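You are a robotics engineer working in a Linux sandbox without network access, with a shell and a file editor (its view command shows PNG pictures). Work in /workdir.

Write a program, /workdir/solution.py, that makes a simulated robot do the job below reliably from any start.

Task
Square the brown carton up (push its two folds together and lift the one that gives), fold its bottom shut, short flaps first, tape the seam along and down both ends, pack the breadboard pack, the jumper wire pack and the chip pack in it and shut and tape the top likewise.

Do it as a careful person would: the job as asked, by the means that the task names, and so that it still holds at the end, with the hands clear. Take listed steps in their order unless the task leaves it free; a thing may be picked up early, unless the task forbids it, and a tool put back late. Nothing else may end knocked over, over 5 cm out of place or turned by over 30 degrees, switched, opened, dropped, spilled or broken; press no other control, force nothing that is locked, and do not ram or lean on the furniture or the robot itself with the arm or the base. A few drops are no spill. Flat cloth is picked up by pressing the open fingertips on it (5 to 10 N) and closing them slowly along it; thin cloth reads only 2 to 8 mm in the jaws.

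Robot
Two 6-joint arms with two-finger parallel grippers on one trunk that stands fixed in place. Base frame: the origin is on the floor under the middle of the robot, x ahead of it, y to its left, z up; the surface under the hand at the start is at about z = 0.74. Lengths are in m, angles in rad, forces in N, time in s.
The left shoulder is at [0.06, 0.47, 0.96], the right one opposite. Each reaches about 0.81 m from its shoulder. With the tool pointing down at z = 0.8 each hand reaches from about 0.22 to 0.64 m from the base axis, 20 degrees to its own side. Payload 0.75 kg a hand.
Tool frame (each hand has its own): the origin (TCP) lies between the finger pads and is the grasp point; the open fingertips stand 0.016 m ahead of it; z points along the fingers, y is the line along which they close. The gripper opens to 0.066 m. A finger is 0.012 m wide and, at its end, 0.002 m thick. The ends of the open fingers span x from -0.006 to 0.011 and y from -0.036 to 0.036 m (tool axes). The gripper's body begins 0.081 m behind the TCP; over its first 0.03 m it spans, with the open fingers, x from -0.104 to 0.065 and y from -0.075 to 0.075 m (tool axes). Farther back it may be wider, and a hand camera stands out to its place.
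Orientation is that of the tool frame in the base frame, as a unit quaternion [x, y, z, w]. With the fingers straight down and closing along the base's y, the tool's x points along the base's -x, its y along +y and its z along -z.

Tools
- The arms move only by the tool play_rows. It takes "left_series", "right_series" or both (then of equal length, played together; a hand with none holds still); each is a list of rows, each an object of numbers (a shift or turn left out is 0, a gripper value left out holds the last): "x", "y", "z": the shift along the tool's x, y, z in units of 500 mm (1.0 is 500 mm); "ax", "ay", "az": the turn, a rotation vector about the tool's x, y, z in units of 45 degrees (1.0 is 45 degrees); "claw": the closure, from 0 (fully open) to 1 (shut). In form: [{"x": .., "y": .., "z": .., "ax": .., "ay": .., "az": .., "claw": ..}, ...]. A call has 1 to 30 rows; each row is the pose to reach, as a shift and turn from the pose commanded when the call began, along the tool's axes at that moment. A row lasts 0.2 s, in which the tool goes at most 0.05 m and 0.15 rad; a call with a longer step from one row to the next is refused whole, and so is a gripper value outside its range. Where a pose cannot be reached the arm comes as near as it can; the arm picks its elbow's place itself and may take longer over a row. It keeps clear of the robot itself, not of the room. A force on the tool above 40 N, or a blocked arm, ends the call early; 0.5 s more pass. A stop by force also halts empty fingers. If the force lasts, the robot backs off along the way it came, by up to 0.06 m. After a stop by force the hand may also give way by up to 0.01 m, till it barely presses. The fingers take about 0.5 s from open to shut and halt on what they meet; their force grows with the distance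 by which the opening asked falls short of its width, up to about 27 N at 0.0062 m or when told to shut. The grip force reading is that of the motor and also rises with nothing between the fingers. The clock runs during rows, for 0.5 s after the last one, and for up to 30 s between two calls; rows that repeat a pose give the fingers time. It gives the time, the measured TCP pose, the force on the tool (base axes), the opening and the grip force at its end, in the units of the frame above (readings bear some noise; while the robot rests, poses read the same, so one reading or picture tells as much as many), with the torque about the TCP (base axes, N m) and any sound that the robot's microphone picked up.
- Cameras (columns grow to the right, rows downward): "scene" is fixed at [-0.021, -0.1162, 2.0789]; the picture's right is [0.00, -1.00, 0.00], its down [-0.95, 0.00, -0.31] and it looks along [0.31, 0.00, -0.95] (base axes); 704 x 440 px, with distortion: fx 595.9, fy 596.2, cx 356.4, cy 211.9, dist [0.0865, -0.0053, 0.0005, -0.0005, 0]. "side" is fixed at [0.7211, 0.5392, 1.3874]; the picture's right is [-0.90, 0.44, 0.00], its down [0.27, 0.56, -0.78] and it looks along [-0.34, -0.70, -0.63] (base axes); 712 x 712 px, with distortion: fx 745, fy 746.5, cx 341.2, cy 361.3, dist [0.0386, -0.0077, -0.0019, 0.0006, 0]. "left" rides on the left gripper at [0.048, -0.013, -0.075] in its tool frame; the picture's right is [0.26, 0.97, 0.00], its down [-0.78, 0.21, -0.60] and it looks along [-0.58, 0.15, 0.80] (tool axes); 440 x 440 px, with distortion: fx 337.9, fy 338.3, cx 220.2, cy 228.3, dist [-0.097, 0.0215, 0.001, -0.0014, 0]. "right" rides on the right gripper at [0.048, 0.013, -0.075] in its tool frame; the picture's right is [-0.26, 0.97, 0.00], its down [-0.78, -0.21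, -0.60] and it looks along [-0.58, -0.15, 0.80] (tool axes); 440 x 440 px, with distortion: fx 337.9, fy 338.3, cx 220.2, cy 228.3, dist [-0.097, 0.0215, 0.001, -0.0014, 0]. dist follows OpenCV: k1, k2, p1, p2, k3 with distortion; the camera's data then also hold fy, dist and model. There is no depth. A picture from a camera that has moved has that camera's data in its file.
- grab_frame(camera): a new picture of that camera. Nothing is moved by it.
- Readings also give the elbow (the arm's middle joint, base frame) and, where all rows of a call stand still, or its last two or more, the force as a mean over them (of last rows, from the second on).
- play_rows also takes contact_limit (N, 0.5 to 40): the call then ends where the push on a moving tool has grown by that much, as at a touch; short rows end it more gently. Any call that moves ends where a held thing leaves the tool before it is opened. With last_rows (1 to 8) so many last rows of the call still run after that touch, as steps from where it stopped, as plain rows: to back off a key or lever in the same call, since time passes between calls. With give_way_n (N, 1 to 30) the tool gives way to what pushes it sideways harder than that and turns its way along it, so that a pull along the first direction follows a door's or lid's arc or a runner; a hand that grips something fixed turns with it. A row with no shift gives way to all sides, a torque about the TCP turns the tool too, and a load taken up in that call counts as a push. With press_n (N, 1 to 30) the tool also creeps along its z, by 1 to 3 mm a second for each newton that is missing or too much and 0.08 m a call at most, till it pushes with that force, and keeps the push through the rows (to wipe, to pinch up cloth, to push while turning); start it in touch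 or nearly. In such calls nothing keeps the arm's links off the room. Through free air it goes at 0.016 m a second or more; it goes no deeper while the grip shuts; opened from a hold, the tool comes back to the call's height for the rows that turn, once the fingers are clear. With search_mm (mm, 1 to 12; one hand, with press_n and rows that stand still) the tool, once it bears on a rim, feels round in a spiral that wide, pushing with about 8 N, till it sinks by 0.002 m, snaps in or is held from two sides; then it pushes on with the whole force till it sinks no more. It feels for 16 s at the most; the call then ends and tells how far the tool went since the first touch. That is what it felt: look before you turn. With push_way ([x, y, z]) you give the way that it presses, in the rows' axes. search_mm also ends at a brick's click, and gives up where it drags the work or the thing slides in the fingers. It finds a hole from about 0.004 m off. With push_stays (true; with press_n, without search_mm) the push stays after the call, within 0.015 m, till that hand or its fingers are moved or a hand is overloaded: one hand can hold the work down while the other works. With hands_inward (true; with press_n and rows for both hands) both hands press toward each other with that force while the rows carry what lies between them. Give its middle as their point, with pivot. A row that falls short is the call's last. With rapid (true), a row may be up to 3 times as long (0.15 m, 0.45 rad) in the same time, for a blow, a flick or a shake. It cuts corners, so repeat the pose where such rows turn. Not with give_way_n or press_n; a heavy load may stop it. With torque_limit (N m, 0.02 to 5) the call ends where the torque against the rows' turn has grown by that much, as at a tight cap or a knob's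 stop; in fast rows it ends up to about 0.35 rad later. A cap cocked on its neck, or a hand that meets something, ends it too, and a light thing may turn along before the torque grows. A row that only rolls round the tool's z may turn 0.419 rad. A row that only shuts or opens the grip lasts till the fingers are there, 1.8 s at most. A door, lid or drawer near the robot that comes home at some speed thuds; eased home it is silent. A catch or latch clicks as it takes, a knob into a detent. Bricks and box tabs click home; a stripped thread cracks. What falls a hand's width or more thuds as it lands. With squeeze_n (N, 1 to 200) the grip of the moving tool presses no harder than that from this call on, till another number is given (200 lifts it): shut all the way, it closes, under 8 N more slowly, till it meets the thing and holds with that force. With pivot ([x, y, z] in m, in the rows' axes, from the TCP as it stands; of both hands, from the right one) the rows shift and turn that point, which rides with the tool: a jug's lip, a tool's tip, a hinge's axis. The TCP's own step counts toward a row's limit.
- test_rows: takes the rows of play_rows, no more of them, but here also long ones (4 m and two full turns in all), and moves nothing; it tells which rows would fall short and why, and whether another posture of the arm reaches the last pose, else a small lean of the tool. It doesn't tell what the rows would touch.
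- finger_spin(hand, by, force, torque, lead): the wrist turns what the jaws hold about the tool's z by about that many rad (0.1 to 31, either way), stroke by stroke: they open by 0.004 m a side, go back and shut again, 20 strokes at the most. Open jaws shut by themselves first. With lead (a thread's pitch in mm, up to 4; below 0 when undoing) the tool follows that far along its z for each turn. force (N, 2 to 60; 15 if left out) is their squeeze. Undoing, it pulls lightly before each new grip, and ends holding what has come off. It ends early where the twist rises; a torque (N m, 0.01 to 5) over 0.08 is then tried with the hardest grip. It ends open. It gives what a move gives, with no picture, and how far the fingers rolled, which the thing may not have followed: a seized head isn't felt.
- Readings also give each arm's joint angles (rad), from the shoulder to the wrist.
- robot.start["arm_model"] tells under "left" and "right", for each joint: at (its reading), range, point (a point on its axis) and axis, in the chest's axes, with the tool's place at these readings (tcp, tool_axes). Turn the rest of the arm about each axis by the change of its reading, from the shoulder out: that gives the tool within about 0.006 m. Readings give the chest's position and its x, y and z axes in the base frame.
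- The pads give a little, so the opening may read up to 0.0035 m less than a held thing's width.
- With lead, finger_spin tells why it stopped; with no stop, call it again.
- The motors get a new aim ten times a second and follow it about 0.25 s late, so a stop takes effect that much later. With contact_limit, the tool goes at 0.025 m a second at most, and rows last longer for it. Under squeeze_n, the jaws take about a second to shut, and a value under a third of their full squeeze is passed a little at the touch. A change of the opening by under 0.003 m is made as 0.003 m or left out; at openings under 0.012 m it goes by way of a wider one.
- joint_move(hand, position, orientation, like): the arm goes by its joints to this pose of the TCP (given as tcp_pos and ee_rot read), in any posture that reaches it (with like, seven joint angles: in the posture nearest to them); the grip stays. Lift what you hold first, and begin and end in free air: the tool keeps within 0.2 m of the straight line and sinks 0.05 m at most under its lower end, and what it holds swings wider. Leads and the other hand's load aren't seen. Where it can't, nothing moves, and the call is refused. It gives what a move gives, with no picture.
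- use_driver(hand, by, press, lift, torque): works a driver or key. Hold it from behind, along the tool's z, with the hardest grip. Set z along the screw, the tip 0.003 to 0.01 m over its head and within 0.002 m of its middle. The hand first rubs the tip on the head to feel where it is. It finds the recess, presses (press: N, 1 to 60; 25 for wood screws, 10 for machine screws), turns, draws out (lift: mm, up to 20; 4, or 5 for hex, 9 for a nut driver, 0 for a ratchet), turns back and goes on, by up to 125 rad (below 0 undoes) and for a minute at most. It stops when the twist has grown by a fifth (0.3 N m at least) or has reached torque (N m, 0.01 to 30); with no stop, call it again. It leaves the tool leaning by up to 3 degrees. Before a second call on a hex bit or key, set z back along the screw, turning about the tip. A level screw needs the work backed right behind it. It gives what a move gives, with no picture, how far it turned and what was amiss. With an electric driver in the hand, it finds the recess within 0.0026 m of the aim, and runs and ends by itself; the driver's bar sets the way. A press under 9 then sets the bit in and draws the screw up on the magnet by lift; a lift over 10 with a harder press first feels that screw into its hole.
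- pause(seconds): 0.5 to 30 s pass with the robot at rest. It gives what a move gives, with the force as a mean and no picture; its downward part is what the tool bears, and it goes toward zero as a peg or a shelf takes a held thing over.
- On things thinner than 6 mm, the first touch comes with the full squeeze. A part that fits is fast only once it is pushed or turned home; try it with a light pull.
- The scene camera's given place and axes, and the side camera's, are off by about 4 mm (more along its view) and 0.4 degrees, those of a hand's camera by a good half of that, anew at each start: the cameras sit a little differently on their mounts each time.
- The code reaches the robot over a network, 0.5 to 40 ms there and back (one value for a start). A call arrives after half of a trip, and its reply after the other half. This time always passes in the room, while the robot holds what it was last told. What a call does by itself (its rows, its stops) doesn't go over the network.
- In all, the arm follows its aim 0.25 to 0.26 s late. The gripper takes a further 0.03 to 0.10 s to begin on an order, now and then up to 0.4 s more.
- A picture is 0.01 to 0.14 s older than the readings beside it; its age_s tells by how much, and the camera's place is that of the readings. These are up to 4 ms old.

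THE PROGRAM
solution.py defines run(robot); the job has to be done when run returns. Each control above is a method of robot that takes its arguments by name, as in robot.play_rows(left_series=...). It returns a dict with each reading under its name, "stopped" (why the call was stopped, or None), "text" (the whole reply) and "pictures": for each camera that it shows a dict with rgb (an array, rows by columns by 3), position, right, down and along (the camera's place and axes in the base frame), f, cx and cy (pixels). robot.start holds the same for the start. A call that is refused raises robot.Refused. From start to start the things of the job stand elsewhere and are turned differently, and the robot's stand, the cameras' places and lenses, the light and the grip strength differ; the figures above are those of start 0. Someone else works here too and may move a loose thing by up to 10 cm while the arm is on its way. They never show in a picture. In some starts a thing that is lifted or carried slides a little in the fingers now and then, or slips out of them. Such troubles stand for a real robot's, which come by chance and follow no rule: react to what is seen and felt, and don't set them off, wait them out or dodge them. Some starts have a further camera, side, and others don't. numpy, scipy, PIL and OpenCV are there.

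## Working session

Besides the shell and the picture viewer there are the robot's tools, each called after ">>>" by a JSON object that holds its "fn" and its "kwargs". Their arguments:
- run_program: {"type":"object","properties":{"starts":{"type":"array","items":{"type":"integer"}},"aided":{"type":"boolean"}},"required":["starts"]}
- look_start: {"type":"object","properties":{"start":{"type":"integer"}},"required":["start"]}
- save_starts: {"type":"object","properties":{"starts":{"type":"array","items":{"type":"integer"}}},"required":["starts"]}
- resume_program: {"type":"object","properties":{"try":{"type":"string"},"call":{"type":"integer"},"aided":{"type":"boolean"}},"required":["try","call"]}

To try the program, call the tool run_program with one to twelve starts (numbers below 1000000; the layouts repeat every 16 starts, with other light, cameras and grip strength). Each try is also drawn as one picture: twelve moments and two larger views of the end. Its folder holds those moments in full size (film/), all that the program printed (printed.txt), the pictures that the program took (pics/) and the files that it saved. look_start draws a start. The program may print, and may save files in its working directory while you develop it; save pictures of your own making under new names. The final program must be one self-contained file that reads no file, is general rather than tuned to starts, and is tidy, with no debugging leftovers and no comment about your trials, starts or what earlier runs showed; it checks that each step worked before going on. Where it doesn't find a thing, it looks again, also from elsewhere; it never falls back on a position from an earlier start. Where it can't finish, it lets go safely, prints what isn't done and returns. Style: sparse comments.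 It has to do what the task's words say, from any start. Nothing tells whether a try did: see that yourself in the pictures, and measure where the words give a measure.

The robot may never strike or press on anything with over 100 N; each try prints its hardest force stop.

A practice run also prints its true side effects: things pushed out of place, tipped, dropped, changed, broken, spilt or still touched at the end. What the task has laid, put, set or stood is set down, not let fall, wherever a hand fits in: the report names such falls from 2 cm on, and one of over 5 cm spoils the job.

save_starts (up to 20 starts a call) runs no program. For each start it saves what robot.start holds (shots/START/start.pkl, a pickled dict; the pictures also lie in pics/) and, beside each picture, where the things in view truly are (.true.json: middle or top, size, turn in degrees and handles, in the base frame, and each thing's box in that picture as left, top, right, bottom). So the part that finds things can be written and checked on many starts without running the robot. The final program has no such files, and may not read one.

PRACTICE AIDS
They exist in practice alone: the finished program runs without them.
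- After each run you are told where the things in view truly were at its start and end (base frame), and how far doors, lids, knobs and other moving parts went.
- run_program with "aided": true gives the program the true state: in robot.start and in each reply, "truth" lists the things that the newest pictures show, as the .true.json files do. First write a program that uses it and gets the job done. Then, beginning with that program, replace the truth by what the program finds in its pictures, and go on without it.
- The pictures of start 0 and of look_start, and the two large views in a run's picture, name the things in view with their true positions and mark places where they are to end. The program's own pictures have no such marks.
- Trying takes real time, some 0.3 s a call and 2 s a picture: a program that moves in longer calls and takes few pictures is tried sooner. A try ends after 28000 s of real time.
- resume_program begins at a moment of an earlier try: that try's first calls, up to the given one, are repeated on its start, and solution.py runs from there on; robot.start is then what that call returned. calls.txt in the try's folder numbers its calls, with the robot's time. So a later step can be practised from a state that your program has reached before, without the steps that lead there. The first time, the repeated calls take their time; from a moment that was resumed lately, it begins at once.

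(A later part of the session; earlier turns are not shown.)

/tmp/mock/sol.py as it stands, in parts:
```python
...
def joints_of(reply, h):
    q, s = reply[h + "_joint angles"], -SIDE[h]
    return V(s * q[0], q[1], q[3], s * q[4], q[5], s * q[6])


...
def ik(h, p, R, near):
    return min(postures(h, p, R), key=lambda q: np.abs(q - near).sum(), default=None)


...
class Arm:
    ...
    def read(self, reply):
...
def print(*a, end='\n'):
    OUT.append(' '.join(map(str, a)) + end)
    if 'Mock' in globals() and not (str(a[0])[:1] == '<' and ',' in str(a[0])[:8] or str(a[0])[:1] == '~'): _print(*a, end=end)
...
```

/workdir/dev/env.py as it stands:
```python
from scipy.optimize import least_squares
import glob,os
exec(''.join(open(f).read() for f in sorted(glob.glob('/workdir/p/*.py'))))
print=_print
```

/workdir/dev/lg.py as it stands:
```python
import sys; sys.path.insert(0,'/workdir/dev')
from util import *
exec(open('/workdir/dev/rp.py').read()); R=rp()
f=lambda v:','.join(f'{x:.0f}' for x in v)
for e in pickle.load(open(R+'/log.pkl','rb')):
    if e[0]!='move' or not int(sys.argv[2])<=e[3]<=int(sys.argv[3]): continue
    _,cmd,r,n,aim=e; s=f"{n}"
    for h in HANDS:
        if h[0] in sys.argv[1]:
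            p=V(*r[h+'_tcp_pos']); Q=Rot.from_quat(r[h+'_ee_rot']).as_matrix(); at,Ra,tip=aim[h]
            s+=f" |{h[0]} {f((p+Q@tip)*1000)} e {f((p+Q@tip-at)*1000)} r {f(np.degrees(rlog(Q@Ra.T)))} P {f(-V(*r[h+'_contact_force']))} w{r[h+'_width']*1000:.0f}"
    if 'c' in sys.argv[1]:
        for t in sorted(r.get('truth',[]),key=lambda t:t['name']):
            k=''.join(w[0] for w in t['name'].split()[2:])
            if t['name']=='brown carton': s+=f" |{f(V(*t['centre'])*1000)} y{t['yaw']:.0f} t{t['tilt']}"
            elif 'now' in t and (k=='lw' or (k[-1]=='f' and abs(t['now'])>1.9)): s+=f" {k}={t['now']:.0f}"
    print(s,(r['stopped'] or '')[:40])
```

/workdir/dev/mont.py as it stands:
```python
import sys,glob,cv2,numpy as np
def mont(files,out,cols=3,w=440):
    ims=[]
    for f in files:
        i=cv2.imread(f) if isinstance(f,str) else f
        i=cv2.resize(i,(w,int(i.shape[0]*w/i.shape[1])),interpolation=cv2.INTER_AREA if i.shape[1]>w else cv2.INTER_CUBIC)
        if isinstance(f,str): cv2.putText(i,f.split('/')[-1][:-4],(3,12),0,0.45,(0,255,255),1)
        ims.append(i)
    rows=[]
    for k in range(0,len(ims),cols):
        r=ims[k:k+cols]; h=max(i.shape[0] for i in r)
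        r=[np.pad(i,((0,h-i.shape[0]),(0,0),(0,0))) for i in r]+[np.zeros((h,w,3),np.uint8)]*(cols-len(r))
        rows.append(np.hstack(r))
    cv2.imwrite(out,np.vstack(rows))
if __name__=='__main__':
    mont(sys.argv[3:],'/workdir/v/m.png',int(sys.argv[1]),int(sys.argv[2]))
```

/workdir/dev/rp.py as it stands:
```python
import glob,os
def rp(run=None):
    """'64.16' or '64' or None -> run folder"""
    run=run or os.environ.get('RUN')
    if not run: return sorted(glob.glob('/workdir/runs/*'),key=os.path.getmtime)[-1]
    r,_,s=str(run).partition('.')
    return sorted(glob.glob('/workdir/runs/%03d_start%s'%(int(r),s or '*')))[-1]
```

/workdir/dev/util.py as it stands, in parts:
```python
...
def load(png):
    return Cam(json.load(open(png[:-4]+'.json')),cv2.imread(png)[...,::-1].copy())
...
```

```bash
cd /workdir && awk '/== close /,0' runs/072_start23/dev.txt | tail -40 | cut -c1-220; RUN=72.23 python3 dev/lg.py rl 355 375
```

```text
== close 215
    90,90,90,90:667 38,82,35,80:772 38,80,0,75:1031 -2,78,0,70:1541 n571 1.00
[bottom] 348,-120 y33 s93 90,90,90,90 T0.00 err -1,1,0 <@256> bbf=90 btf=4 fbf=90 ftf=-2 lbf=90 lw=87 rbf=90 | 286,-157,861 y-57 t90 
<gun@262> ('532,-466', 'y15 s1') true 499,-485,769 y15 t0 err 1,-1
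STOP@275 stopped in row 10 (right hand): the held thing left the tool; the comm
Trying again: a move was stopped: stopped in row 10 (right hand): the held thing left the tool; the commanded pose is now the measured one.
!!@275 a move was stopped: stopped in row 10 (right hand): the held thing lef [('start_strip', 1600), ('take_gun', 1460), ('swing', 374)]
<gun@285> ('424,-311', 'y34 s-1') true 388,-326,767 y34 t176 err -1,4
moved 294
<gun@304> ('446,-451', 'y24 s-1') true 410,-458,767 y25 t176 err -2,3
turned 315
<gun@321> ('423,-405', 'y24 s1') true 394,-429,769 y24 t0 err 0,-1
<-146,-49,18@337> ro 3,-151,-41 sl -0,0,-0 e 2,-6,9 P -0,-1,2 | -1,-6,-1 31
<-124,-48,11@338> ro 3,-124,-48 sl -0,1,-0 e 2,1,1 P -2,0,6 | -1,-6,-1 31
~<-116,-48,10@339> ro -1,-121,-48 sl -2,0,1 e 1,0,1 P -2,3,5 | -1,-6,-1 31
<-110,-46,10@340> ro -2,-122,-46 sl -2,-0,5 e 1,5,1 P 3,5,5 | -1,-6,-1 31
~<-110,-29,12@341> ro -1,-121,-31 sl -0,0,4 e -1,5,-2 P -0,4,6 | -1,-6,-1 31
~<-110,-10,14@342> ro -1,-121,-12 sl -0,0,5 e -1,5,-1 P -1,4,7 | -1,-6,-1 31
<-118,22,18@343> ro 7,-129,24 sl 1,2,1 e 2,-7,4 P -1,0,6 | -1,-6,-1 31
<-96,22,18@344> ro 5,-102,21 sl 2,2,1 e -0,-0,1 P 2,1,4 | -1,-6,-1 31
~<-96,12,16@345> ro 1,-95,12 sl -0,1,0 e -0,3,2 P -2,-1,-5 | -1,-6,-1 31
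~<-45,12,14@346> ro 1,-55,12 sl 0,-0,1 e 2,-6,1 P 2,2,-5 | -1,-6,-1 31
~~<30,12,16@351> ro -2,23,12 sl 0,-1,1 e 2,-3,1 P 2,2,-7 | -2,-3,-1 31
~~<98,12,24@352> ro -3,89,12 sl -1,-0,1 e -0,-3,-0 P 1,3,-6 | -3,-2,-1 31
<112,16,50@353> ro -6,111,9 sl 0,-0,-0 e -5,2,-5 P 2,5,5 | -3,-2,-1 31
<120,-4,70@354> ro -4,117,-5 sl 0,-0,-0 e -2,-1,0 P 3,4,4 | -3,-2,-1 31
<120,-11,70@355> ro -2,115,-21 sl -0,0,-0 e -1,-4,-9 P -5,-8,5 | -3,-2,-1 31
<116,-11,70@356> ro -1,115,-15 sl 1,-0,-2 e 2,-2,1 P 2,1,5 | -3,-2,-1 31
<113,-11,70@357> ro -2,114,-12 sl 1,-1,-3 e 2,-2,7 P 4,3,4 | -3,-2,-1 31
<110,-11,70@358> ro -3,115,-19 sl 2,-1,-3 e 1,0,2 P -2,-2,3 | -3,-2,-1 31
<107,-11,70@359> ro -7,115,-25 sl 2,-2,-4 e -1,1,-1 P 2,0,3 | -3,-2,-1 31
~<104,-11,70@360> ro -12,115,-38 sl 4,-4,-7 e -1,-2,-6 P -4,-11,5 | -3,-2,-1 31
<104,-32,67@361> ro -12,114,-52 sl 4,-4,-7 e -2,-2,1 P -5,-11,5 | -2,-3,-1 31
<104,-52,62@362> ro -10,114,-72 sl 3,-4,-7 e 1,-4,-1 P -4,-9,5 | -2,-3,-1 31
<130,-47,60@363> ro -11,151,-62 sl 3,-4,-7 e -1,5,4 P 0,3,4 | -2,-3,-1 31
STOP@364 stopped in row 4 (right hand): the arm was blocked; the commanded pose
Trying again: a move was stopped: stopped in row 4 (right hand): the arm was blocked; the commanded pose is now the measured one.
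!!@364 a move was stopped: stopped in row 4 (right hand): the arm was blocked [('seal', 1728), ('end_strip', 1632), ('roll', 1574)]
snap!!@372 it found no way there; nothing moved [('retreat', 1853), ('retreat', 1658), ('travel', 382), ('call', 1788), ('call', 67), ('_answer', 53)]
EXC Refused('it found no way there; nothing moved') [('<lambda>', 1863), ('close', 1734), ('until', 1679), ('attempt', 1674), ('retreat', 1853), ('retreat', 1658), ('travel', 382), ('call', 1788), ('call', 67), ('_answer
355 |l 361,-59,912 e -1,-9,-5 r -1,0,4 P -0,0,-20 w0 |r 285,-32,890 e 3,-13,-13 r -3,1,-1 P 0,-9,5 w22 
356 |l 361,-59,912 e -1,-9,-5 r -1,0,4 P 0,0,-20 w0 |r 288,-32,900 e 4,-10,-3 r -1,1,-1 P 1,2,5 w22 
357 |l 361,-59,912 e -1,-9,-5 r -1,0,4 P -1,0,-20 w0 |r 290,-35,906 e 4,-10,3 r -0,1,-2 P 1,5,4 w22 
358 |l 361,-59,912 e -1,-9,-5 r -1,0,4 P -0,-0,-19 w0 |r 289,-36,901 e 2,-8,-2 r -0,1,-1 P -0,-3,3 w22 
359 |l 361,-59,912 e -1,-9,-5 r -1,0,4 P 1,-0,-19 w0 |r 289,-39,898 e -0,-9,-5 r -0,1,-2 P 1,1,3 w23 
360 |l 361,-59,912 e -1,-9,-5 r -1,0,4 P 1,0,-20 w0 |r 292,-44,893 e 1,-12,-10 r -3,1,-1 P 2,-12,5 w23 
361 |l 361,-59,912 e -1,-9,-5 r -1,0,4 P -0,-0,-20 w0 |r 292,-45,879 e 1,-12,-3 r -3,1,-1 P 2,-12,5 w23 
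362 |l 361,-59,912 e -1,-9,-5 r -1,0,4 P 0,0,-20 w0 |r 295,-45,858 e 4,-13,-4 r -3,1,-1 P 1,-9,5 w23 
363 |l 361,-60,912 e -1,-9,-5 r -1,0,4 P -0,-0,-20 w0 |r 274,-16,867 e -2,-5,0 r -0,1,-1 P -2,3,4 w23 
364 |l 360,-60,913 e -2,-10,-4 r -1,0,4 P 0,0,-0 w0 |r 270,-23,818 e 1,-24,-76 r -9,0,-1 P -0,4,3 w23 stopped in row 4 (right hand): the arm w
365 |l 360,-60,913 e 0,-6,1 r -1,-1,4 P -0,0,-0 w0 |r 226,-18,836 e -2,-6,-3 r 0,1,-1 P -1,5,4 w23 
366 |l 360,-60,913 e 0,-6,1 r -1,-1,4 P -0,1,-2 w0 |r 225,-19,879 e -3,-7,-10 r 0,1,-1 P 1,-2,5 w23 
367 |l 360,-60,913 e 0,-6,1 r -1,-1,4 P 0,1,-0 w0 |r 226,-15,929 e -2,-3,-9 r 2,1,2 P 0,-2,6 w23 
368 |l 360,-60,913 e 0,-6,1 r -1,-1,4 P -1,0,-1 w0 |r 225,-16,980 e -2,-3,-9 r 4,-0,5 P 1,-7,3 w23 
369 |l 360,-60,913 e 0,-6,1 r -1,-1,4 P -0,-1,-1 w0 |r 224,-14,1027 e -3,-2,-11 r 6,-2,9 P -0,-4,4 w23 
370 |l 379,-33,949 e 2,-6,5 r -1,-1,5 P -1,-1,2 w0 |r 225,-14,1028 e -3,-2,-10 r 6,-2,9 P -0,-4,5 w23 
371 |l 378,-34,1001 e 1,-8,7 r -2,-1,4 P 0,0,2 w0 |r 225,-14,1029 e -3,-2,-10 r 6,-2,9 P 2,-4,4 w23 
372 |l 376,-34,1059 e -1,-7,15 r -2,-1,4 P 4,-4,2 w0 |r 225,-14,1029 e -3,-2,-9 r 6,-2,9 P -0,-5,4 w23 
373 |l 376,-34,1059 e -1,-7,15 r -2,-1,4 P 5,-4,2 w0 |r 90,79,1182 e 2,-2,-5 r 1,0,2 P 2,-6,3 w23 
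374 |l 392,-5,1101 e -2,-7,14 r -3,-1,5 P 5,-4,2 w0 |r 90,79,1182 e 2,-2,-5 r 1,0,2 P 2,-7,2 w23 
```

```bash
cd /workdir && grep -n "" runs/072_start24/dev.txt | awk '/== close/,0' | tail -70 | cut -c1-230
```

```text
35:Trying again: a move was stopped: out of reach.
36:!!@351 a move was stopped: out of reach [('start_strip', 1600), ('take_gun', 1460), ('swing', 374)]
37:NOTE@352 right hand out of reach, approached as far as the arm can: row 1 (row 1: the arm can't take that pose from this posture; short by 0.02 m and
38:!!@352 it found no way there; nothing moved [('retreat', 1853), ('retreat', 1658), ('travel', 382), ('call', 1788), ('call', 67), ('_answer', 53)]
39:<gun@372> ('453,-447', 'y11 s1') true 418,-464,769 y11 t0 err 1,-1
40:<-146,-49,18@388> ro 4,-148,-41 sl -1,1,-0 e 2,-3,10 P -0,-1,3 | 5,1,-1 32
41:<-124,-48,11@389> ro 6,-122,-48 sl -1,1,-0 e 4,1,2 P -3,-0,3 | 5,1,-1 32
42:<-116,-48,10@390> ro 4,-116,-51 sl 2,1,1 e -1,3,-2 P -2,4,4 | 5,1,-1 32
43:<-113,-48,10@391> ro 4,-116,-50 sl -0,1,2 e 1,3,-0 P -1,3,5 | 5,1,-1 32
44:<-110,-48,10@392> ro 4,-116,-49 sl -0,1,2 e 1,1,1 P 2,5,5 | 5,1,-1 32
45:<-107,-48,10@393> ro 5,-116,-49 sl -0,1,3 e 1,1,2 P 3,5,6 | 5,1,-1 32
46:<-104,-48,10@394> ro 5,-115,-48 sl 0,1,3 e 2,-1,3 P 1,4,3 | 5,1,-1 32
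47:<-101,-48,10@395> ro 4,-114,-48 sl -1,1,3 e 1,-2,2 P 1,4,3 | 5,1,-1 32
48:<-98,-48,10@396> ro 7,-115,-50 sl 2,2,5 e -0,-2,0 P 3,5,5 | 5,1,-1 32
49:<-146,-40,18@397> ro 5,-149,-46 sl 2,2,1 e -3,-0,-3 P -2,-0,4 | 5,1,-1 32
50:Trying again: the tape does not take.
51:!!@398 the tape does not take [('start_strip', 1609)]
52:<gun@417> ('455,-446', 'y11 s1') true 419,-463,769 y11 t0 err 2,-2
53:<-146,-49,18@432> ro 8,-147,-39 sl 1,1,-1 e 3,-4,10 P 0,0,3 | 5,2,-1 32
54:<-124,-48,11@433> ro 9,-123,-49 sl 0,1,-0 e 3,-0,-0 P -4,-0,4 | 5,2,-1 32
55:<-116,-48,10@434> ro 2,-114,-50 sl -0,1,1 e -3,4,-2 P -0,3,6 | 5,2,-1 32
56:<-113,-48,10@435> ro 8,-115,-48 sl 2,1,1 e 1,2,1 P 2,3,5 | 5,2,-1 32
57:<-110,-48,10@436> ro 5,-115,-47 sl -2,1,1 e 2,-1,2 P 2,4,6 | 5,2,-1 32
58:<-107,-48,10@437> ro 5,-116,-49 sl -0,1,3 e 1,-1,-0 P -1,4,3 | 5,2,-1 32
59:<-104,-48,10@438> ro 4,-116,-50 sl -1,1,3 e -1,-3,-0 P 2,5,5 | 5,2,-1 32
60:<-101,-48,10@439> ro 6,-114,-50 sl 1,2,4 e -2,-1,-0 P 1,5,6 | 5,2,-1 32
61:<-98,-48,10@440> ro 3,-115,-49 sl -0,1,5 e -0,-1,0 P 3,7,5 | 5,2,-1 32
62:<-146,-40,18@441> ro 7,-148,-43 sl 0,2,0 e -1,-0,-0 P -3,-1,5 | 5,2,-1 32
63:Trying again: the tape does not take.
64:!!@442 the tape does not take [('start_strip', 1609)]
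65:<gun@461> ('454,-447', 'y11 s1') true 419,-464,769 y11 t0 err 1,-2
66:<-146,-49,18@477> ro 9,-146,-40 sl -2,2,-0 e 4,-2,8 P 0,0,3 | 5,2,-1 32
67:<-124,-48,11@478> ro 10,-123,-46 sl 1,2,-0 e 3,0,2 P -1,0,5 | 5,2,-1 32
68:<-116,-48,10@479> ro 9,-115,-45 sl 2,1,1 e 2,5,2 P -2,3,5 | 5,2,-1 32
69:<-113,-48,10@480> ro 8,-115,-47 sl 0,2,1 e -0,2,0 P -0,3,3 | 5,2,-1 32
70:<-110,-48,10@481> ro 5,-116,-49 sl 0,2,2 e -2,-1,-2 P 3,4,4 | 5,2,-1 32
71:<-107,-48,10@482> ro 5,-114,-48 sl -1,1,2 e 0,-1,-0 P 3,5,5 | 5,2,-1 32
72:<-104,-48,10@483> ro 8,-114,-47 sl 0,2,3 e 0,-1,1 P 2,5,5 | 5,2,-1 32
73:<-101,-48,10@484> ro 8,-116,-46 sl 0,2,4 e 1,-2,2 P 0,5,4 | 5,2,-1 32
74:~<-98,-48,10@485> ro 8,-115,-46 sl 1,2,5 e 1,-2,2 P 2,6,2 | 5,2,-1 32
75:<-94,-46,10@486> ro 7,-115,-46 sl 0,2,7 e -1,1,-0 P 2,8,4 | 5,2,-1 32
76:<-94,-29,12@487> ro 7,-116,-32 sl 1,2,7 e -2,1,-4 P -1,6,8 | 5,2,-1 32
77:~<-94,-10,14@488> ro 8,-114,-8 sl 0,2,7 e -0,3,-0 P 0,5,6 | 5,2,-1 32
78:<-118,22,18@489> ro 9,-122,22 sl -0,2,1 e 1,-3,2 P -0,-0,5 | 5,2,-1 32
79:<-96,22,18@490> ro 11,-99,22 sl 2,2,1 e 1,-2,2 P 3,2,6 | 5,2,-1 32
80:~<-96,12,16@491> ro 8,-94,12 sl 1,2,1 e 0,3,2 P -2,-1,-5 | 5,2,-1 32
81:~<-45,12,14@492> ro 4,-50,12 sl -1,0,1 e 3,-4,1 P 2,2,-6 | 5,2,-1 32
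82:STOP@496 stopped in row 2 (left hand): the force on the tool passed its limit a
83:Trying again: a move was stopped: stopped in row 2 (left hand): the force on the tool passed its limit at 43 N (the readings are from after the stop); the commanded pose is now the measured one.
84:!!@496 a move was stopped: stopped in row 2 (left hand): the force on the too [('seal', 1728), ('end_strip', 1621), ('hold_aside', 1596)]
85:snap    90,90,90,90:1763 31,80,39,80:1861 31,77,-0,75:2222 -36,81,16,70:2729 n707 0.93
86:[bottom] 345,-102 y24 s91 90,90,90,90 T0.33 err 1,-0,0 <@517> bbf=90 fbf=90 lbf=90 lw=87 rbf=90 | 277,-128,861 y-66 t90 
87:<gun@524> ('455,-447', 'y10 s1') true 419,-463,769 y10 t0 err 2,-2
88:<-146,-49,18@537> ro -1,-146,-46 sl -0,-1,-1 e 3,-2,6 P -4,-2,4 | -2,0,-1 24
89:<-124,-48,11@538> ro -5,-123,-48 sl -1,-1,-0 e 1,-0,3 P -2,-2,4 | -2,0,-1 24
90:~<-116,-48,10@539> ro -7,-113,-50 sl -1,-1,-0 e -2,2,1 P 1,4,3 | -2,0,-1 24
91:<-110,-46,10@540> ro -4,-116,-49 sl -0,-1,4 e 1,6,1 P 2,5,5 | -2,0,-1 24
92:<-110,-29,12@541> ro -5,-114,-32 sl -1,-1,4 e 0,8,-0 P 3,4,7 | -2,0,-1 24
93:<-110,-10,14@542> ro -6,-114,-12 sl -1,-1,3 e -0,8,-0 P 1,5,6 | -2,0,-1 24
94:<-118,22,18@543> ro 5,-127,24 sl 1,1,1 e 2,-5,5 P 2,2,6 | -2,0,-1 24
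95:<-96,22,18@544> ro 2,-102,17 sl 0,1,1 e -1,-2,-1 P 2,2,6 | -2,0,-1 24
96:~<-96,12,16@545> ro 1,-96,12 sl 1,1,1 e 1,2,3 P -3,-1,-6 | -2,0,-1 24
97:~<-45,12,14@546> ro -1,-64,12 sl -2,-1,3 e 5,-9,2 P 1,3,-7 | -2,0,-1 24
98:~~~<30,12,16@551> ro -9,12,13 sl -3,-2,4 e 1,-6,1 P -0,4,-8 | -3,4,-1 25
99:~~<98,12,24@552> ro -16,81,12 sl -3,-3,5 e -1,1,-4 P 1,5,-4 | -3,4,-1 25
100:<112,16,50@553> ro -13,114,9 sl -1,-2,-1 e -4,2,-1 P 2,6,5 | -3,4,-1 25
101:Trying again: the right arm cannot reach [0.219 0.118 1.053].
102:!!@553 the right arm cannot reach [0.219 0.118 1.053] [('seal', 1728), ('end_strip', 1625), ('roll', 1574), ('order', 217)]
103:snap!!@559 it found no way there; nothing moved [('retreat', 1853), ('retreat', 1658), ('travel', 382), ('call', 1788), ('call', 67), ('_answer', 53)]
104:EXC Refused('it found no way there; nothing moved') [('<lambda>', 1863), ('close', 1734), ('until', 1679), ('attempt', 1674), ('retreat', 1853), ('retreat', 1658), ('travel', 382), ('call', 1788), ('call', 67), ('_answer', 53)
```

```bash
cd /workdir && cat > dev/jq.py <<'EOF'
import sys; sys.path.insert(0,'/workdir/dev')
from util import *
exec(open('/workdir/dev/rp.py').read()); R=rp()
h=sys.argv[1]
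for e in pickle.load(open(R+'/log.pkl','rb')):
    if e[0]!='move' or not int(sys.argv[2])<=e[3]<=int(sys.argv[3]): continue
    _,cmd,r,n,aim=e
    q=joints_of(r,h); qc=ik(h,*cmd[h],q)
    print(n,np.round(r[h+'_tcp_pos'],3),'q',np.round(q,2),'cmd',None if qc is None else np.round(qc,2),'el',np.round(r[h+'_elbow'],2),'w',r[h+'_width'], [l[:260] for l in r['text'].split('\n') if 'reach' in l or 'stopped' in l])
EOF
RUN=72.23 python3 dev/jq.py right 353 375; echo; RUN=72.24 python3 dev/jq.py right 346 354;  echo; RUN=72.24 python3 dev/jq.py right 551 562; echo; RUN=72.26 python3 dev/jq.py right 318 325; sed -n 20,36p runs/072_start24/dev.txt | cut -c1-200
```

```text
353 [0.224 0.073 1.066] q [ 1.6   0.71  0.85 -1.13  1.59 -2.59] cmd [ 1.6   0.7   0.82 -1.16  1.6  -2.63] el [ 0.05 -0.23  1.15] w 0.0218 []
354 [0.21  0.1   1.026] q [ 1.64  0.97  0.56 -1.24  1.7  -2.75] cmd [ 1.64  0.95  0.55 -1.26  1.7  -2.78] el [ 0.04 -0.19  1.08] w 0.0218 []
355 [0.211 0.1   1.007] q [ 1.64  0.98  0.62 -1.24  1.68 -2.71] cmd [ 1.64  0.92  0.61 -1.26  1.67 -2.73] el [ 0.04 -0.19  1.08] w 0.0218 []
356 [0.213 0.1   1.015] q [ 1.64  0.98  0.6  -1.26  1.68 -2.73] cmd [ 1.62  0.95  0.58 -1.29  1.7  -2.8 ] el [ 0.04 -0.19  1.08] w 0.0222 []
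357 [0.213 0.1   1.018] q [ 1.64  0.99  0.57 -1.28  1.7  -2.75] cmd [ 1.62  0.98  0.55 -1.3   1.71 -2.82] el [ 0.04 -0.19  1.07] w 0.0222 []
358 [0.211 0.102 1.008] q [ 1.64  1.02  0.57 -1.29  1.7  -2.76] cmd [ 1.63  1.01  0.56 -1.32  1.71 -2.83] el [ 0.04 -0.18  1.07] w 0.0222 []
359 [0.208 0.102 1.   ] q [ 1.65  1.04  0.57 -1.31  1.71 -2.76] cmd [ 1.63  1.03  0.56 -1.34  1.72 -2.84] el [ 0.04 -0.18  1.06] w 0.0226 []
360 [0.209 0.1   0.988] q [ 1.65  1.03  0.63 -1.32  1.7  -2.76] cmd [ 1.62  0.98  0.62 -1.34  1.7  -2.82] el [ 0.04 -0.18  1.06] w 0.0234 []
361 [0.212 0.098 0.978] q [ 1.64  1.03  0.66 -1.3   1.69 -2.71] cmd [ 1.62  0.97  0.67 -1.32  1.69 -2.75] el [ 0.04 -0.18  1.06] w 0.0234 []
362 [0.219 0.09  0.97 ] q [ 1.62  0.95  0.82 -1.25  1.62 -2.57] cmd [ 1.61  0.89  0.82 -1.27  1.63 -2.62] el [ 0.05 -0.19  1.09] w 0.0234 []
363 [0.201 0.11  0.991] q [ 1.65  1.04  0.55 -1.23  1.68 -2.66] cmd [ 1.65  1.01  0.55 -1.25  1.68 -2.68] el [ 0.04 -0.18  1.06] w 0.0234 []
364 [0.209 0.104 0.947] q [ 1.63  1.03  0.67 -1.15  1.62 -2.56] cmd [ 1.63  0.83  0.68 -1.16  1.62 -2.59] el [ 0.04 -0.18  1.06] w 0.0234 ['stopped in row 4 (right hand): the arm was blocked; the commanded pose is now the measured one']
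365 [0.164 0.106 0.968] q [ 1.7   1.04  0.58 -1.14  1.71 -2.59] cmd [ 1.7   1.05  0.55 -1.15  1.72 -2.61] el [ 0.02 -0.18  1.06] w 0.0234 []
366 [0.162 0.106 1.01 ] q [ 1.71  1.03  0.46 -1.16  1.76 -2.72] cmd [ 1.71  0.97  0.49 -1.17  1.75 -2.71] el [ 0.02 -0.18  1.06] w 0.0234 []
367 [0.156 0.101 1.064] q [ 1.72  0.94  0.46 -1.19  1.75 -2.79] cmd [ 1.72  0.88  0.51 -1.19  1.74 -2.77] el [ 0.02 -0.2   1.09] w 0.0234 []
368 [0.148 0.093 1.116] q [ 1.74  0.85  0.46 -1.21  1.74 -2.86] cmd [ 1.75  0.79  0.5  -1.22  1.73 -2.84] el [ 0.01 -0.21  1.11] w 0.0234 []
369 [0.136 0.085 1.165] q [ 1.78  0.78  0.45 -1.25  1.72 -2.92] cmd [ 1.77  0.71  0.5  -1.26  1.71 -2.91] el [ 0.01 -0.22  1.13] w 0.0234 []
370 [0.136 0.085 1.166] q [ 1.78  0.77  0.45 -1.25  1.72 -2.92] cmd [ 1.77  0.71  0.5  -1.26  1.71 -2.91] el [ 0.01 -0.22  1.13] w 0.0234 []
371 [0.136 0.085 1.167] q [ 1.78  0.77  0.45 -1.25  1.72 -2.92] cmd [ 1.77  0.71  0.5  -1.26  1.71 -2.91] el [ 0.01 -0.22  1.13] w 0.0234 []
372 [0.136 0.085 1.167] q [ 1.78  0.77  0.45 -1.25  1.72 -2.92] cmd [ 1.77  0.71  0.5  -1.26  1.71 -2.91] el [ 0.01 -0.22  1.13] w 0.0234 []
373 [0.09  0.079 1.182] q [ 1.87  0.76  0.44 -1.28  1.74 -2.91] cmd [ 1.86  0.7   0.49 -1.29  1.74 -2.88] el [-0.01 -0.23  1.14] w 0.0234 []
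374 [0.09  0.079 1.182] q [ 1.87  0.75  0.45 -1.28  1.74 -2.9 ] cmd [ 1.86  0.7   0.49 -1.29  1.74 -2.88] el [-0.01 -0.23  1.14] w 0.0234 []

346 [ 0.395 -0.523  0.766] q [-0.04  0.37  2.58  0.42 -0.49 -0.11] cmd [-0.05  0.37  2.57  0.42 -0.49 -0.11] el [ 0.22 -0.48  1.22] w 0.0658 []
347 [ 0.394 -0.524  0.766] q [-0.04  0.37  2.58  0.42 -0.49 -0.11] cmd [-0.05  0.35  2.58  0.43 -0.48 -0.12] el [ 0.22 -0.48  1.22] w 0.0658 []
348 [ 0.394 -0.524  0.766] q [-0.04  0.37  2.58  0.43 -0.49 -0.11] cmd [-0.04  0.34  2.59  0.44 -0.49 -0.12] el [ 0.22 -0.48  1.22] w 0.0658 []
349 [ 0.394 -0.524  0.766] q [-0.04  0.37  2.58  0.43 -0.49 -0.11] cmd [-0.04  0.34  2.59  0.44 -0.49 -0.12] el [ 0.22 -0.48  1.22] w 0.0219 []
350 [ 0.392 -0.523  0.81 ] q [-0.04  0.17  2.62  0.6  -0.37 -0.31] cmd [-0.03  0.14  2.62  0.61 -0.37 -0.3 ] el [ 0.17 -0.47  1.25] w 0.0219 []
351 [ 0.426 -0.475  0.873] q [-0.01 -0.02  2.49  0.69 -0.   -0.52] cmd [ 0.02 -0.53  2.18  0.3   0.84 -0.43] el [ 0.11 -0.47  1.26] w 0.0219 ["right hand out of reach, approached as far as the arm can: row 3 (row 3: the arm can't take that pose from this posture; short by 0.023 m and 0.052 rad)"]
352 [ 0.427 -0.475  0.876] q [-0.01 -0.03  2.49  0.7  -0.   -0.53] cmd [-0.02 -0.18  2.41  0.07  0.19  0.1 ] el [ 0.11 -0.47  1.26] w 0.0219 ["right hand out of reach, approached as far as the arm can: row 1 (row 1: the arm can't take that pose from this posture; short by 0.02 m and 0.035 rad)"]
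353 [ 0.432 -0.477  0.935] q [-0.02 -0.19  2.41  0.04  0.2   0.13] cmd [-0.01 -0.19  2.41  0.06  0.19  0.11] el [ 0.06 -0.47  1.27] w 0.0219 []
354 [ 0.43  -0.475  0.984] q [-0.03 -0.3   2.33  0.07  0.39  0.09] cmd [-0.01 -0.3   2.32  0.05  0.39  0.12] el [ 0.03 -0.47  1.26] w 0.0219 []

551 [ 0.33 -0.06  1.11] q [ 1.27  0.12  1.51 -0.85  1.14 -2.2 ] cmd [ 1.28  0.13  1.5  -0.83  1.14 -2.15] el [ 0.09 -0.38  1.25] w 0.0227 []
552 [0.291 0.028 1.1  ] q [ 1.42  0.46  1.05 -0.9   1.4  -2.28] cmd [ 1.43  0.46  1.04 -0.89  1.4  -2.25] el [ 0.09 -0.29  1.2 ] w 0.0233 []
553 [0.239 0.096 1.073] q [ 1.57  0.87  0.53 -1.14  1.63 -2.63] cmd [ 1.58  0.86  0.51 -1.17  1.64 -2.66] el [ 0.06 -0.2   1.11] w 0.0219 []
554 [0.192 0.096 1.079] q [ 1.66  0.87  0.51 -1.14  1.7  -2.61] cmd [ 1.66  0.82  0.5  -1.16  1.7  -2.63] el [ 0.04 -0.2   1.11] w 0.0218 []
555 [0.184 0.089 1.129] q [ 1.68  0.79  0.51 -1.16  1.68 -2.67] cmd [ 1.68  0.73  0.51 -1.19  1.68 -2.69] el [ 0.03 -0.22  1.13] w 0.0218 []
556 [0.174 0.08  1.18 ] q [ 1.7   0.71  0.5  -1.2   1.66 -2.73] cmd [ 1.71  0.65  0.51 -1.22  1.65 -2.75] el [ 0.03 -0.23  1.15] w 0.0218 []
557 [0.174 0.08  1.181] q [ 1.7   0.71  0.5  -1.2   1.66 -2.73] cmd [ 1.71  0.65  0.51 -1.22  1.65 -2.75] el [ 0.03 -0.23  1.15] w 0.0218 []
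558 [0.174 0.08  1.182] q [ 1.7   0.71  0.5  -1.2   1.66 -2.73] cmd [ 1.71  0.65  0.51 -1.22  1.65 -2.75] el [ 0.03 -0.23  1.15] w 0.0218 []
559 [0.174 0.08  1.182] q [ 1.7   0.71  0.5  -1.2   1.66 -2.73] cmd [ 1.71  0.65  0.51 -1.22  1.65 -2.75] el [ 0.03 -0.23  1.15] w 0.0218 []
560 [0.128 0.078 1.185] q [ 1.79  0.71  0.49 -1.23  1.7  -2.7 ] cmd [ 1.79  0.67  0.5  -1.24  1.7  -2.72] el [ 0.01 -0.24  1.15] w 0.0218 []
561 [0.128 0.078 1.186] q [ 1.79  0.71  0.49 -1.23  1.7  -2.7 ] cmd [ 1.79  0.67  0.5  -1.24  1.7  -2.72] el [ 0.01 -0.24  1.15] w 0.0218 []

318 [ 0.428 -0.508  0.789] q [-0.22  0.32  2.5  -0.56 -0.4   0.27] cmd [-0.21  0.31  2.49 -0.52 -0.41  0.25] el [ 0.21 -0.5   1.23] w 0.0215 []
319 [ 0.428 -0.508  0.774] q [-0.21  0.38  2.5  -0.46 -0.46  0.18] cmd [-0.2   0.37  2.5  -0.44 -0.46  0.17] el [ 0.22 -0.5   1.22] w 0.0217 []
320 [ 0.428 -0.508  0.774] q [-0.21  0.38  2.5  -0.46 -0.46  0.18] cmd [-0.2   0.37  2.5  -0.44 -0.46  0.17] el [ 0.22 -0.5   1.22] w 0.0658 []
321 [ 0.429 -0.508  0.82 ] q [-0.22  0.21  2.53 -0.61 -0.39  0.34] cmd [-0.22  0.18  2.54 -0.6  -0.4   0.34] el [ 0.18 -0.5   1.24] w 0.0658 []
322 [ 0.428 -0.53   0.854] q [-0.16  0.06  2.45 -0.6  -0.    0.41] cmd [ 0.07 -0.63  2.09  0.07  1.63  0.05] el [ 0.14 -0.48  1.26] w 0.0658 ["right hand out of reach, approached as far as the arm can: row 3 (row 3: the arm can't take that pose from this posture; short by 0.008 m and 0.035 rad)"]
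323 [ 0.434 -0.529  0.913] q [-0.16 -0.11  2.4  -0.01  0.18 -0.18] cmd [-0.16 -0.11  2.39  0.01  0.18 -0.2 ] el [ 0.09 -0.47  1.27] w 0.0658 []
324 [ 0.431 -0.527  0.963] q [-0.16 -0.23  2.32  0.03  0.38 -0.22] cmd [-0.16 -0.23  2.3   0.04  0.39 -0.23] el [ 0.05 -0.47  1.27] w 0.0658 []
325 [ 0.432 -0.523  1.013] q [-0.15 -0.31  2.2   0.04  0.57 -0.23] cmd [-0.16 -0.31  2.19  0.05  0.57 -0.24] el [ 0.03 -0.46  1.26] w 0.0658 []
== stand 227
    1,1,1,1:2225 1,0,2,64:2254 1,74,0,63:2916 17,79,-1,58:4515 n842 0.94
[bottom] 343,-78 y1 s89 1,1,1,1 T0.00 err 2,0,0 <@254> lw=89 | 269,-78,861 y-89 t90 
== short 254
    1,70,-1,73:1758 1,74,-1,73:1775 1,74,0,3:2014 1,2,4,73:2169 n787 0.96
[bottom] 339,-74 y1 s93 1,70,-1,73 T0.08 err 2,2,0 <@273> lbf=66 lw=87 rbf=66 | 265,-74,861 y-89 t90 
== close 273
    90,90,90,90:771 37,80,35,80:855 37,75,0,75:1161 1,70,0,70:1834 n476 1.00
[bottom] 346,-123 y32 s93 90,90,90,90 T0.00 err 0,1,0 <@311> bbf=90 btf=4 fbf=90 lbf=90 lw=88 rbf=90 | 283,-160,861 y-58 t90 
<gun@314> ('450,-445', 'y10 s1') true 414,-461,769 y10 t0 err 2,-2
thudSTOP@327 stopped in row 9 (right hand): the held thing left the tool; the comma
Trying again: a move was stopped: stopped in row 9 (right hand): the held thing left the tool; the commanded pose is now the measured one.
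!!@327 a move was stopped: stopped in row 9 (right hand): the held thing left [('start_strip', 1600), ('take_gun', 1460), ('swing', 374)]
<gun@340> ('487,-514', 'y-18 s1') true 449,-511,769 y-18 t0 err -0,-2
NOTE@351 right hand out of reach, approached as far as the arm can: row 3 (row 3: the arm can't take that pose from this posture; short by 0.023 m an
Trying again: a move was stopped: out of reach.
!!@351 a move was stopped: out of reach [('start_strip', 1600), ('take_gun', 1460), ('swing', 374)]
```

```bash
cd /workdir && ls runs/072_start23 runs/072_start23/film; ls runs/072_start23/pics | tail -30 | tr '\n' ' '; sed -n '360,368p' runs/072_start23/calls.txt | cut -c1-300; cat dev/pv.py
```

```text
runs/072_start23:
calls.txt
dev.txt
film
film.png
log.pkl
marks.pkl
pics
printed.txt
solution.py

runs/072_start23/film:
00_0s.png
01_36s.png
02_86s.png
03_107s.png
04_154s.png
05_222s.png
06_263s.png
07_344s.png
08_375s.png
09_416s.png
10_467s.png
11_539s.png
295_scene.json 295_scene.png 296_right.json 296_right.png 313_scene.json 313_scene.png 315_right.json 315_right.png 325_scene.json 325_scene.png 327_right.json 327_right.png 328_scene.json 328_scene.png 330_right.json 330_right.png 331_scene.json 331_scene.png 334_right.json 334_right.png 347_scene.json 347_scene.png 349_right.json 349_right.png 352_right.json 352_right.png 355_scene.json 355_scene.png 356_right.json 356_right.png 360 521.8 s play_rows
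361 522.9 s play_rows
362 524.0 s play_rows
363 525.4 s play_rows
364 527.0 s play_rows
365 528.3 s play_rows
366 529.5 s play_rows
367 530.6 s play_rows
368 531.7 s play_rows
# helpers to inspect logged pictures: exec this; R, L(og), J (state), views(cam)
import pickle,sys,io
exec(open('/workdir/dev/env.py').read())
exec(open('/workdir/dev/rp.py').read())
def load(run=None):
    R=rp(run)
    L=pickle.load(open(R+'/log.pkl','rb')); M=pickle.load(open(R+'/marks.pkl','rb'))
    J=Job.__new__(Job); J.__dict__.update(_U(io.BytesIO(list(M.values())[-1][1])).load()); return L,J
def pics(L,J,cam,lo=0,hi=9999): return [(e[1],J.corrected(cam,View(e[4],J.cast.get(cam,0)),joints_of(e[3],cam) if cam in HANDS else None,J.errors.get(cam,np.zeros(6))),e[5]) for e in L if e[0]=='pic' and e[2]==cam and lo<=e[1]<=hi]
def show(v,model=None,kinds=(),ground='table'):
    im=np.clip(v.rgb[...,::-1],0,255).astype(np.uint8).copy()
    for k in kinds:
        o=v.outline(k,ground)
        for p in v.pixels(v.p+np.c_[o,np.ones(len(o))]@v.R.T): cv2.circle(im,tuple(map(int,p)),0,(255,0,255))
    for parts in (model or {}).values():
        for b in parts: cv2.polylines(im,[cv2.convexHull((v.pixels(b)*16).astype(np.int32))],True,(0,255,255),1,cv2.LINE_AA,4)
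    return im
def save(ims,h=440): cv2.imwrite('/workdir/v/m.png',np.hstack([cv2.resize(i,(i.shape[1]*h//i.shape[0],h),interpolation=cv2.INTER_AREA) for i in ims]))
def view_at(a,n):
    L,J=load(a); M={int(k):v[1] for k,v in pickle.load(open(rp(a)+'/marks.pkl','rb')).items() if k.isdigit()}
    e=[e for e in L if e[0]=='pic' and e[1]==n][0]; st=_U(io.BytesIO(M[max(k for k in M if k<n)])).load(); cam=e[2]
    J.__dict__.update(st)
    return J,J.corrected(cam,View(e[4],st['cast'].get(cam,0)),joints_of(e[3],cam) if cam in HANDS else None,J.errors[cam]),{t['name']:t for t in e[5]}
```

```bash
cd /workdir && for s in 20 25 26; do grep -n -A3 -B2 "<130,-47,60" runs/072_start$s/dev.txt | cut -c1-120; done; n=$(grep -o "<130,-47,60@[0-9]*" runs/072_start20/dev.txt | head -1 | sed 's/.*@//'); RUN=72.20 python3 dev/jq.py right $((n-2)) $((n+4))
```

```text
38-<116,-32,67@300> ro -4,121,-39 sl 2,-2,-4 e 0,-4,3 P -1,-5,2 | -2,3,-1 32
39-~<116,-52,62@301> ro -4,121,-62 sl 1,-2,-4 e -0,-4,1 P -3,-8,4 | -2,3,-1 32
40:<130,-47,60@302> ro -4,146,-53 sl 1,-1,-4 e 1,5,4 P 2,4,5 | -2,3,-1 32
41-<144,-20,50@303> ro -5,152,-42 sl 0,-1,-4 e -1,-3,-13 P -3,-4,5 | -2,3,-1 32
42-<144,20,36@304> ro -2,157,13 sl 1,-1,-4 e 1,1,-2 P -2,-3,4 | -2,3,-1 32
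43-snap<144,70,15@305> ro 1,155,72 sl -0,0,-2 e -1,5,2 P -4,-5,2 | -2,3,-1 32
--
87-<110,-32,67@586> ro -3,114,-30 sl 2,-0,1 e -2,6,2 P 1,-8,2 | 1,-2,0 28
88-~snap~<110,-52,62@587> ro -4,104,-54 sl 1,-0,1 e -1,-3,-2 P -2,-13,7 | 2,-13,0 30
89:<130,-47,60@588> ro -1,123,-47 sl 1,-0,-0 e 3,-6,3 P 2,5,4 | 2,-13,0 30
90-<144,-20,50@589> ro -0,141,-28 sl 0,-0,-0 e 2,-2,-6 P -2,-5,5 | 2,-13,0 30
91-<144,20,36@590> ro -1,145,16 sl 1,-1,-1 e 3,0,-1 P -2,-4,4 | 2,-13,0 30
92-snap<144,70,15@591> ro -5,150,70 sl 1,-1,-0 e -1,5,2 P -2,-3,4 | 2,-13,0 30
40-<116,-32,67@310> ro -10,116,-34 sl 1,-2,-3 e -0,-4,5 P 0,-3,3 | -1,0,-1 33
41-<116,-52,62@311> ro -10,116,-65 sl 1,-2,-3 e 0,-5,-6 P -4,-10,5 | -1,-1,-1 33
42:<130,-47,60@312> ro -11,140,-49 sl 2,-2,-3 e -1,4,5 P 2,7,4 | -1,-1,-1 33
43-<144,-20,50@313> ro -10,149,-34 sl 1,-2,-3 e 0,-1,-7 P -4,-7,4 | -1,-1,-1 33
44-<144,20,36@314> ro -9,154,12 sl 0,-2,-3 e 1,1,-4 P -4,-5,4 | -1,-1,-1 33
45-<144,70,15@315> ro -1,153,70 sl 0,0,-2 e 1,5,1 P -4,-4,2 | -1,-1,-1 33
--
67-<110,-32,67@376> ro -4,120,-41 sl 2,-1,-6 e 2,-2,6 P 4,3,4 | -2,5,-1 34
68-~<110,-52,62@377> ro -9,120,-72 sl 2,-1,-7 e -1,-3,-4 P -4,-9,5 | -2,5,-1 34
69:<130,-47,60@378> ro -8,149,-58 sl 2,-1,-6 e 0,4,3 P 3,5,5 | -2,5,-1 34
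70-<144,-20,50@379> ro -8,158,-41 sl 2,-1,-6 e -0,-2,-9 P -4,-7,4 | -2,5,-1 34
71-<144,20,36@380> ro -7,164,11 sl 1,-1,-6 e -0,2,-1 P -4,-7,2 | -2,5,-1 34
72-snap<144,70,15@381> ro -1,163,71 sl 0,0,-5 e 1,5,2 P -2,-4,3 | -2,5,-1 34
--
120-<113,-32,67@668> ro 0,114,-37 sl -1,1,-3 e -0,-3,4 P -0,-3,3 | -2,-2,0 25
121-<113,-52,62@669> ro 2,114,-56 sl 0,1,-3 e -0,-3,5 P 1,-4,3 | -2,-2,0 25
122:<130,-47,60@670> ro 1,136,-63 sl -1,2,-4 e -1,-0,-7 P -1,-1,7 | -2,-2,0 25
123-<144,-20,50@671> ro 2,151,-32 sl 1,1,-3 e -0,1,-4 P -2,-5,5 | -2,-2,0 25
124-<144,20,36@672> ro 1,155,13 sl -0,1,-3 e 0,3,-2 P -3,-5,4 | -2,-2,0 25
125-snap<144,70,15@673> ro 5,157,70 sl -0,1,-3 e 2,4,2 P -2,-4,4 | -2,-2,0 25
41-~<116,-32,67@308> ro 8,120,-40 sl -0,0,-4 e 3,-1,6 P 3,2,4 | -1,4,-1 30
42-<116,-52,62@309> ro 1,121,-70 sl 1,-1,-6 e 0,-4,-2 P -3,-12,5 | -1,4,-1 30
43:<130,-47,60@310> ro 6,138,-57 sl 2,-1,-5 e 2,-2,5 P 2,6,5 | -1,4,-1 30
44-<144,-20,50@311> ro -0,153,-40 sl 2,-1,-6 e -2,-2,-7 P -4,-7,5 | -1,4,-1 30
45-<144,20,36@312> ro 4,161,7 sl 1,-1,-6 e 0,1,-3 P -3,-5,4 | -1,4,-1 30
46-snap<144,70,15@313> ro 13,156,67 sl 0,1,-3 e 2,4,1 P -3,-3,2 | -1,4,-1 30
--
93-<116,-32,67@600> ro 1,115,-29 sl -0,1,0 e -3,2,4 P 1,-6,2 | -1,-2,0 24
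94-~snap~<116,-52,62@601> ro 3,116,-59 sl 0,0,-3 e 1,-3,2 P 0,-5,2 | -1,-2,0 24
95:<130,-47,60@602> ro 5,128,-64 sl -0,0,-3 e 3,-4,-9 P -0,-1,5 | -1,-2,0 24
96-<144,-20,50@603> ro 2,146,-33 sl -0,0,-3 e -0,-2,-5 P -3,-5,5 | -1,-2,0 24
97-<144,20,36@604> ro 7,151,13 sl 0,1,-2 e 2,2,-2 P -3,-5,4 | -1,-2,0 24
98-snap<144,70,15@605> ro 5,154,72 sl -1,1,-3 e 1,3,4 P -2,-4,3 | -1,-2,0 24
300 [0.193 0.115 0.998] q [ 1.67  1.    0.64 -1.3   1.63 -2.61] cmd [ 1.65  0.99  0.63 -1.33  1.64 -2.67] el [ 0.03 -0.19  1.07] w 0.0224 []
301 [0.192 0.114 0.977] q [ 1.67  1.    0.71 -1.29  1.61 -2.54] cmd [ 1.65  0.97  0.7  -1.31  1.61 -2.59] el [ 0.03 -0.19  1.07] w 0.0224 []
302 [0.186 0.122 1.001] q [ 1.68  1.    0.59 -1.25  1.61 -2.55] cmd [ 1.68  0.96  0.61 -1.27  1.61 -2.56] el [ 0.03 -0.19  1.07] w 0.0224 []
303 [0.192 0.115 1.026] q [ 1.66  0.9   0.67 -1.19  1.58 -2.49] cmd [ 1.66  0.84  0.68 -1.2   1.58 -2.51] el [ 0.04 -0.2   1.1 ] w 0.0224 []
304 [0.214 0.082 1.106] q [ 1.61  0.6   0.89 -1.06  1.47 -2.38] cmd [ 1.6   0.55  0.89 -1.07  1.46 -2.39] el [ 0.05 -0.25  1.17] w 0.0224 []
305 [0.25  0.024 1.18 ] q [ 1.48  0.25  1.13 -0.85  1.27 -2.26] cmd [ 1.47  0.21  1.12 -0.85  1.26 -2.27] el [ 0.07 -0.34  1.24] w 0.022 []
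306 [0.249 0.024 1.18 ] q [ 1.48  0.25  1.13 -0.84  1.26 -2.26] cmd [ 1.47  0.21  1.12 -0.85  1.26 -2.27] el [ 0.07 -0.34  1.24] w 0.0219 []
```

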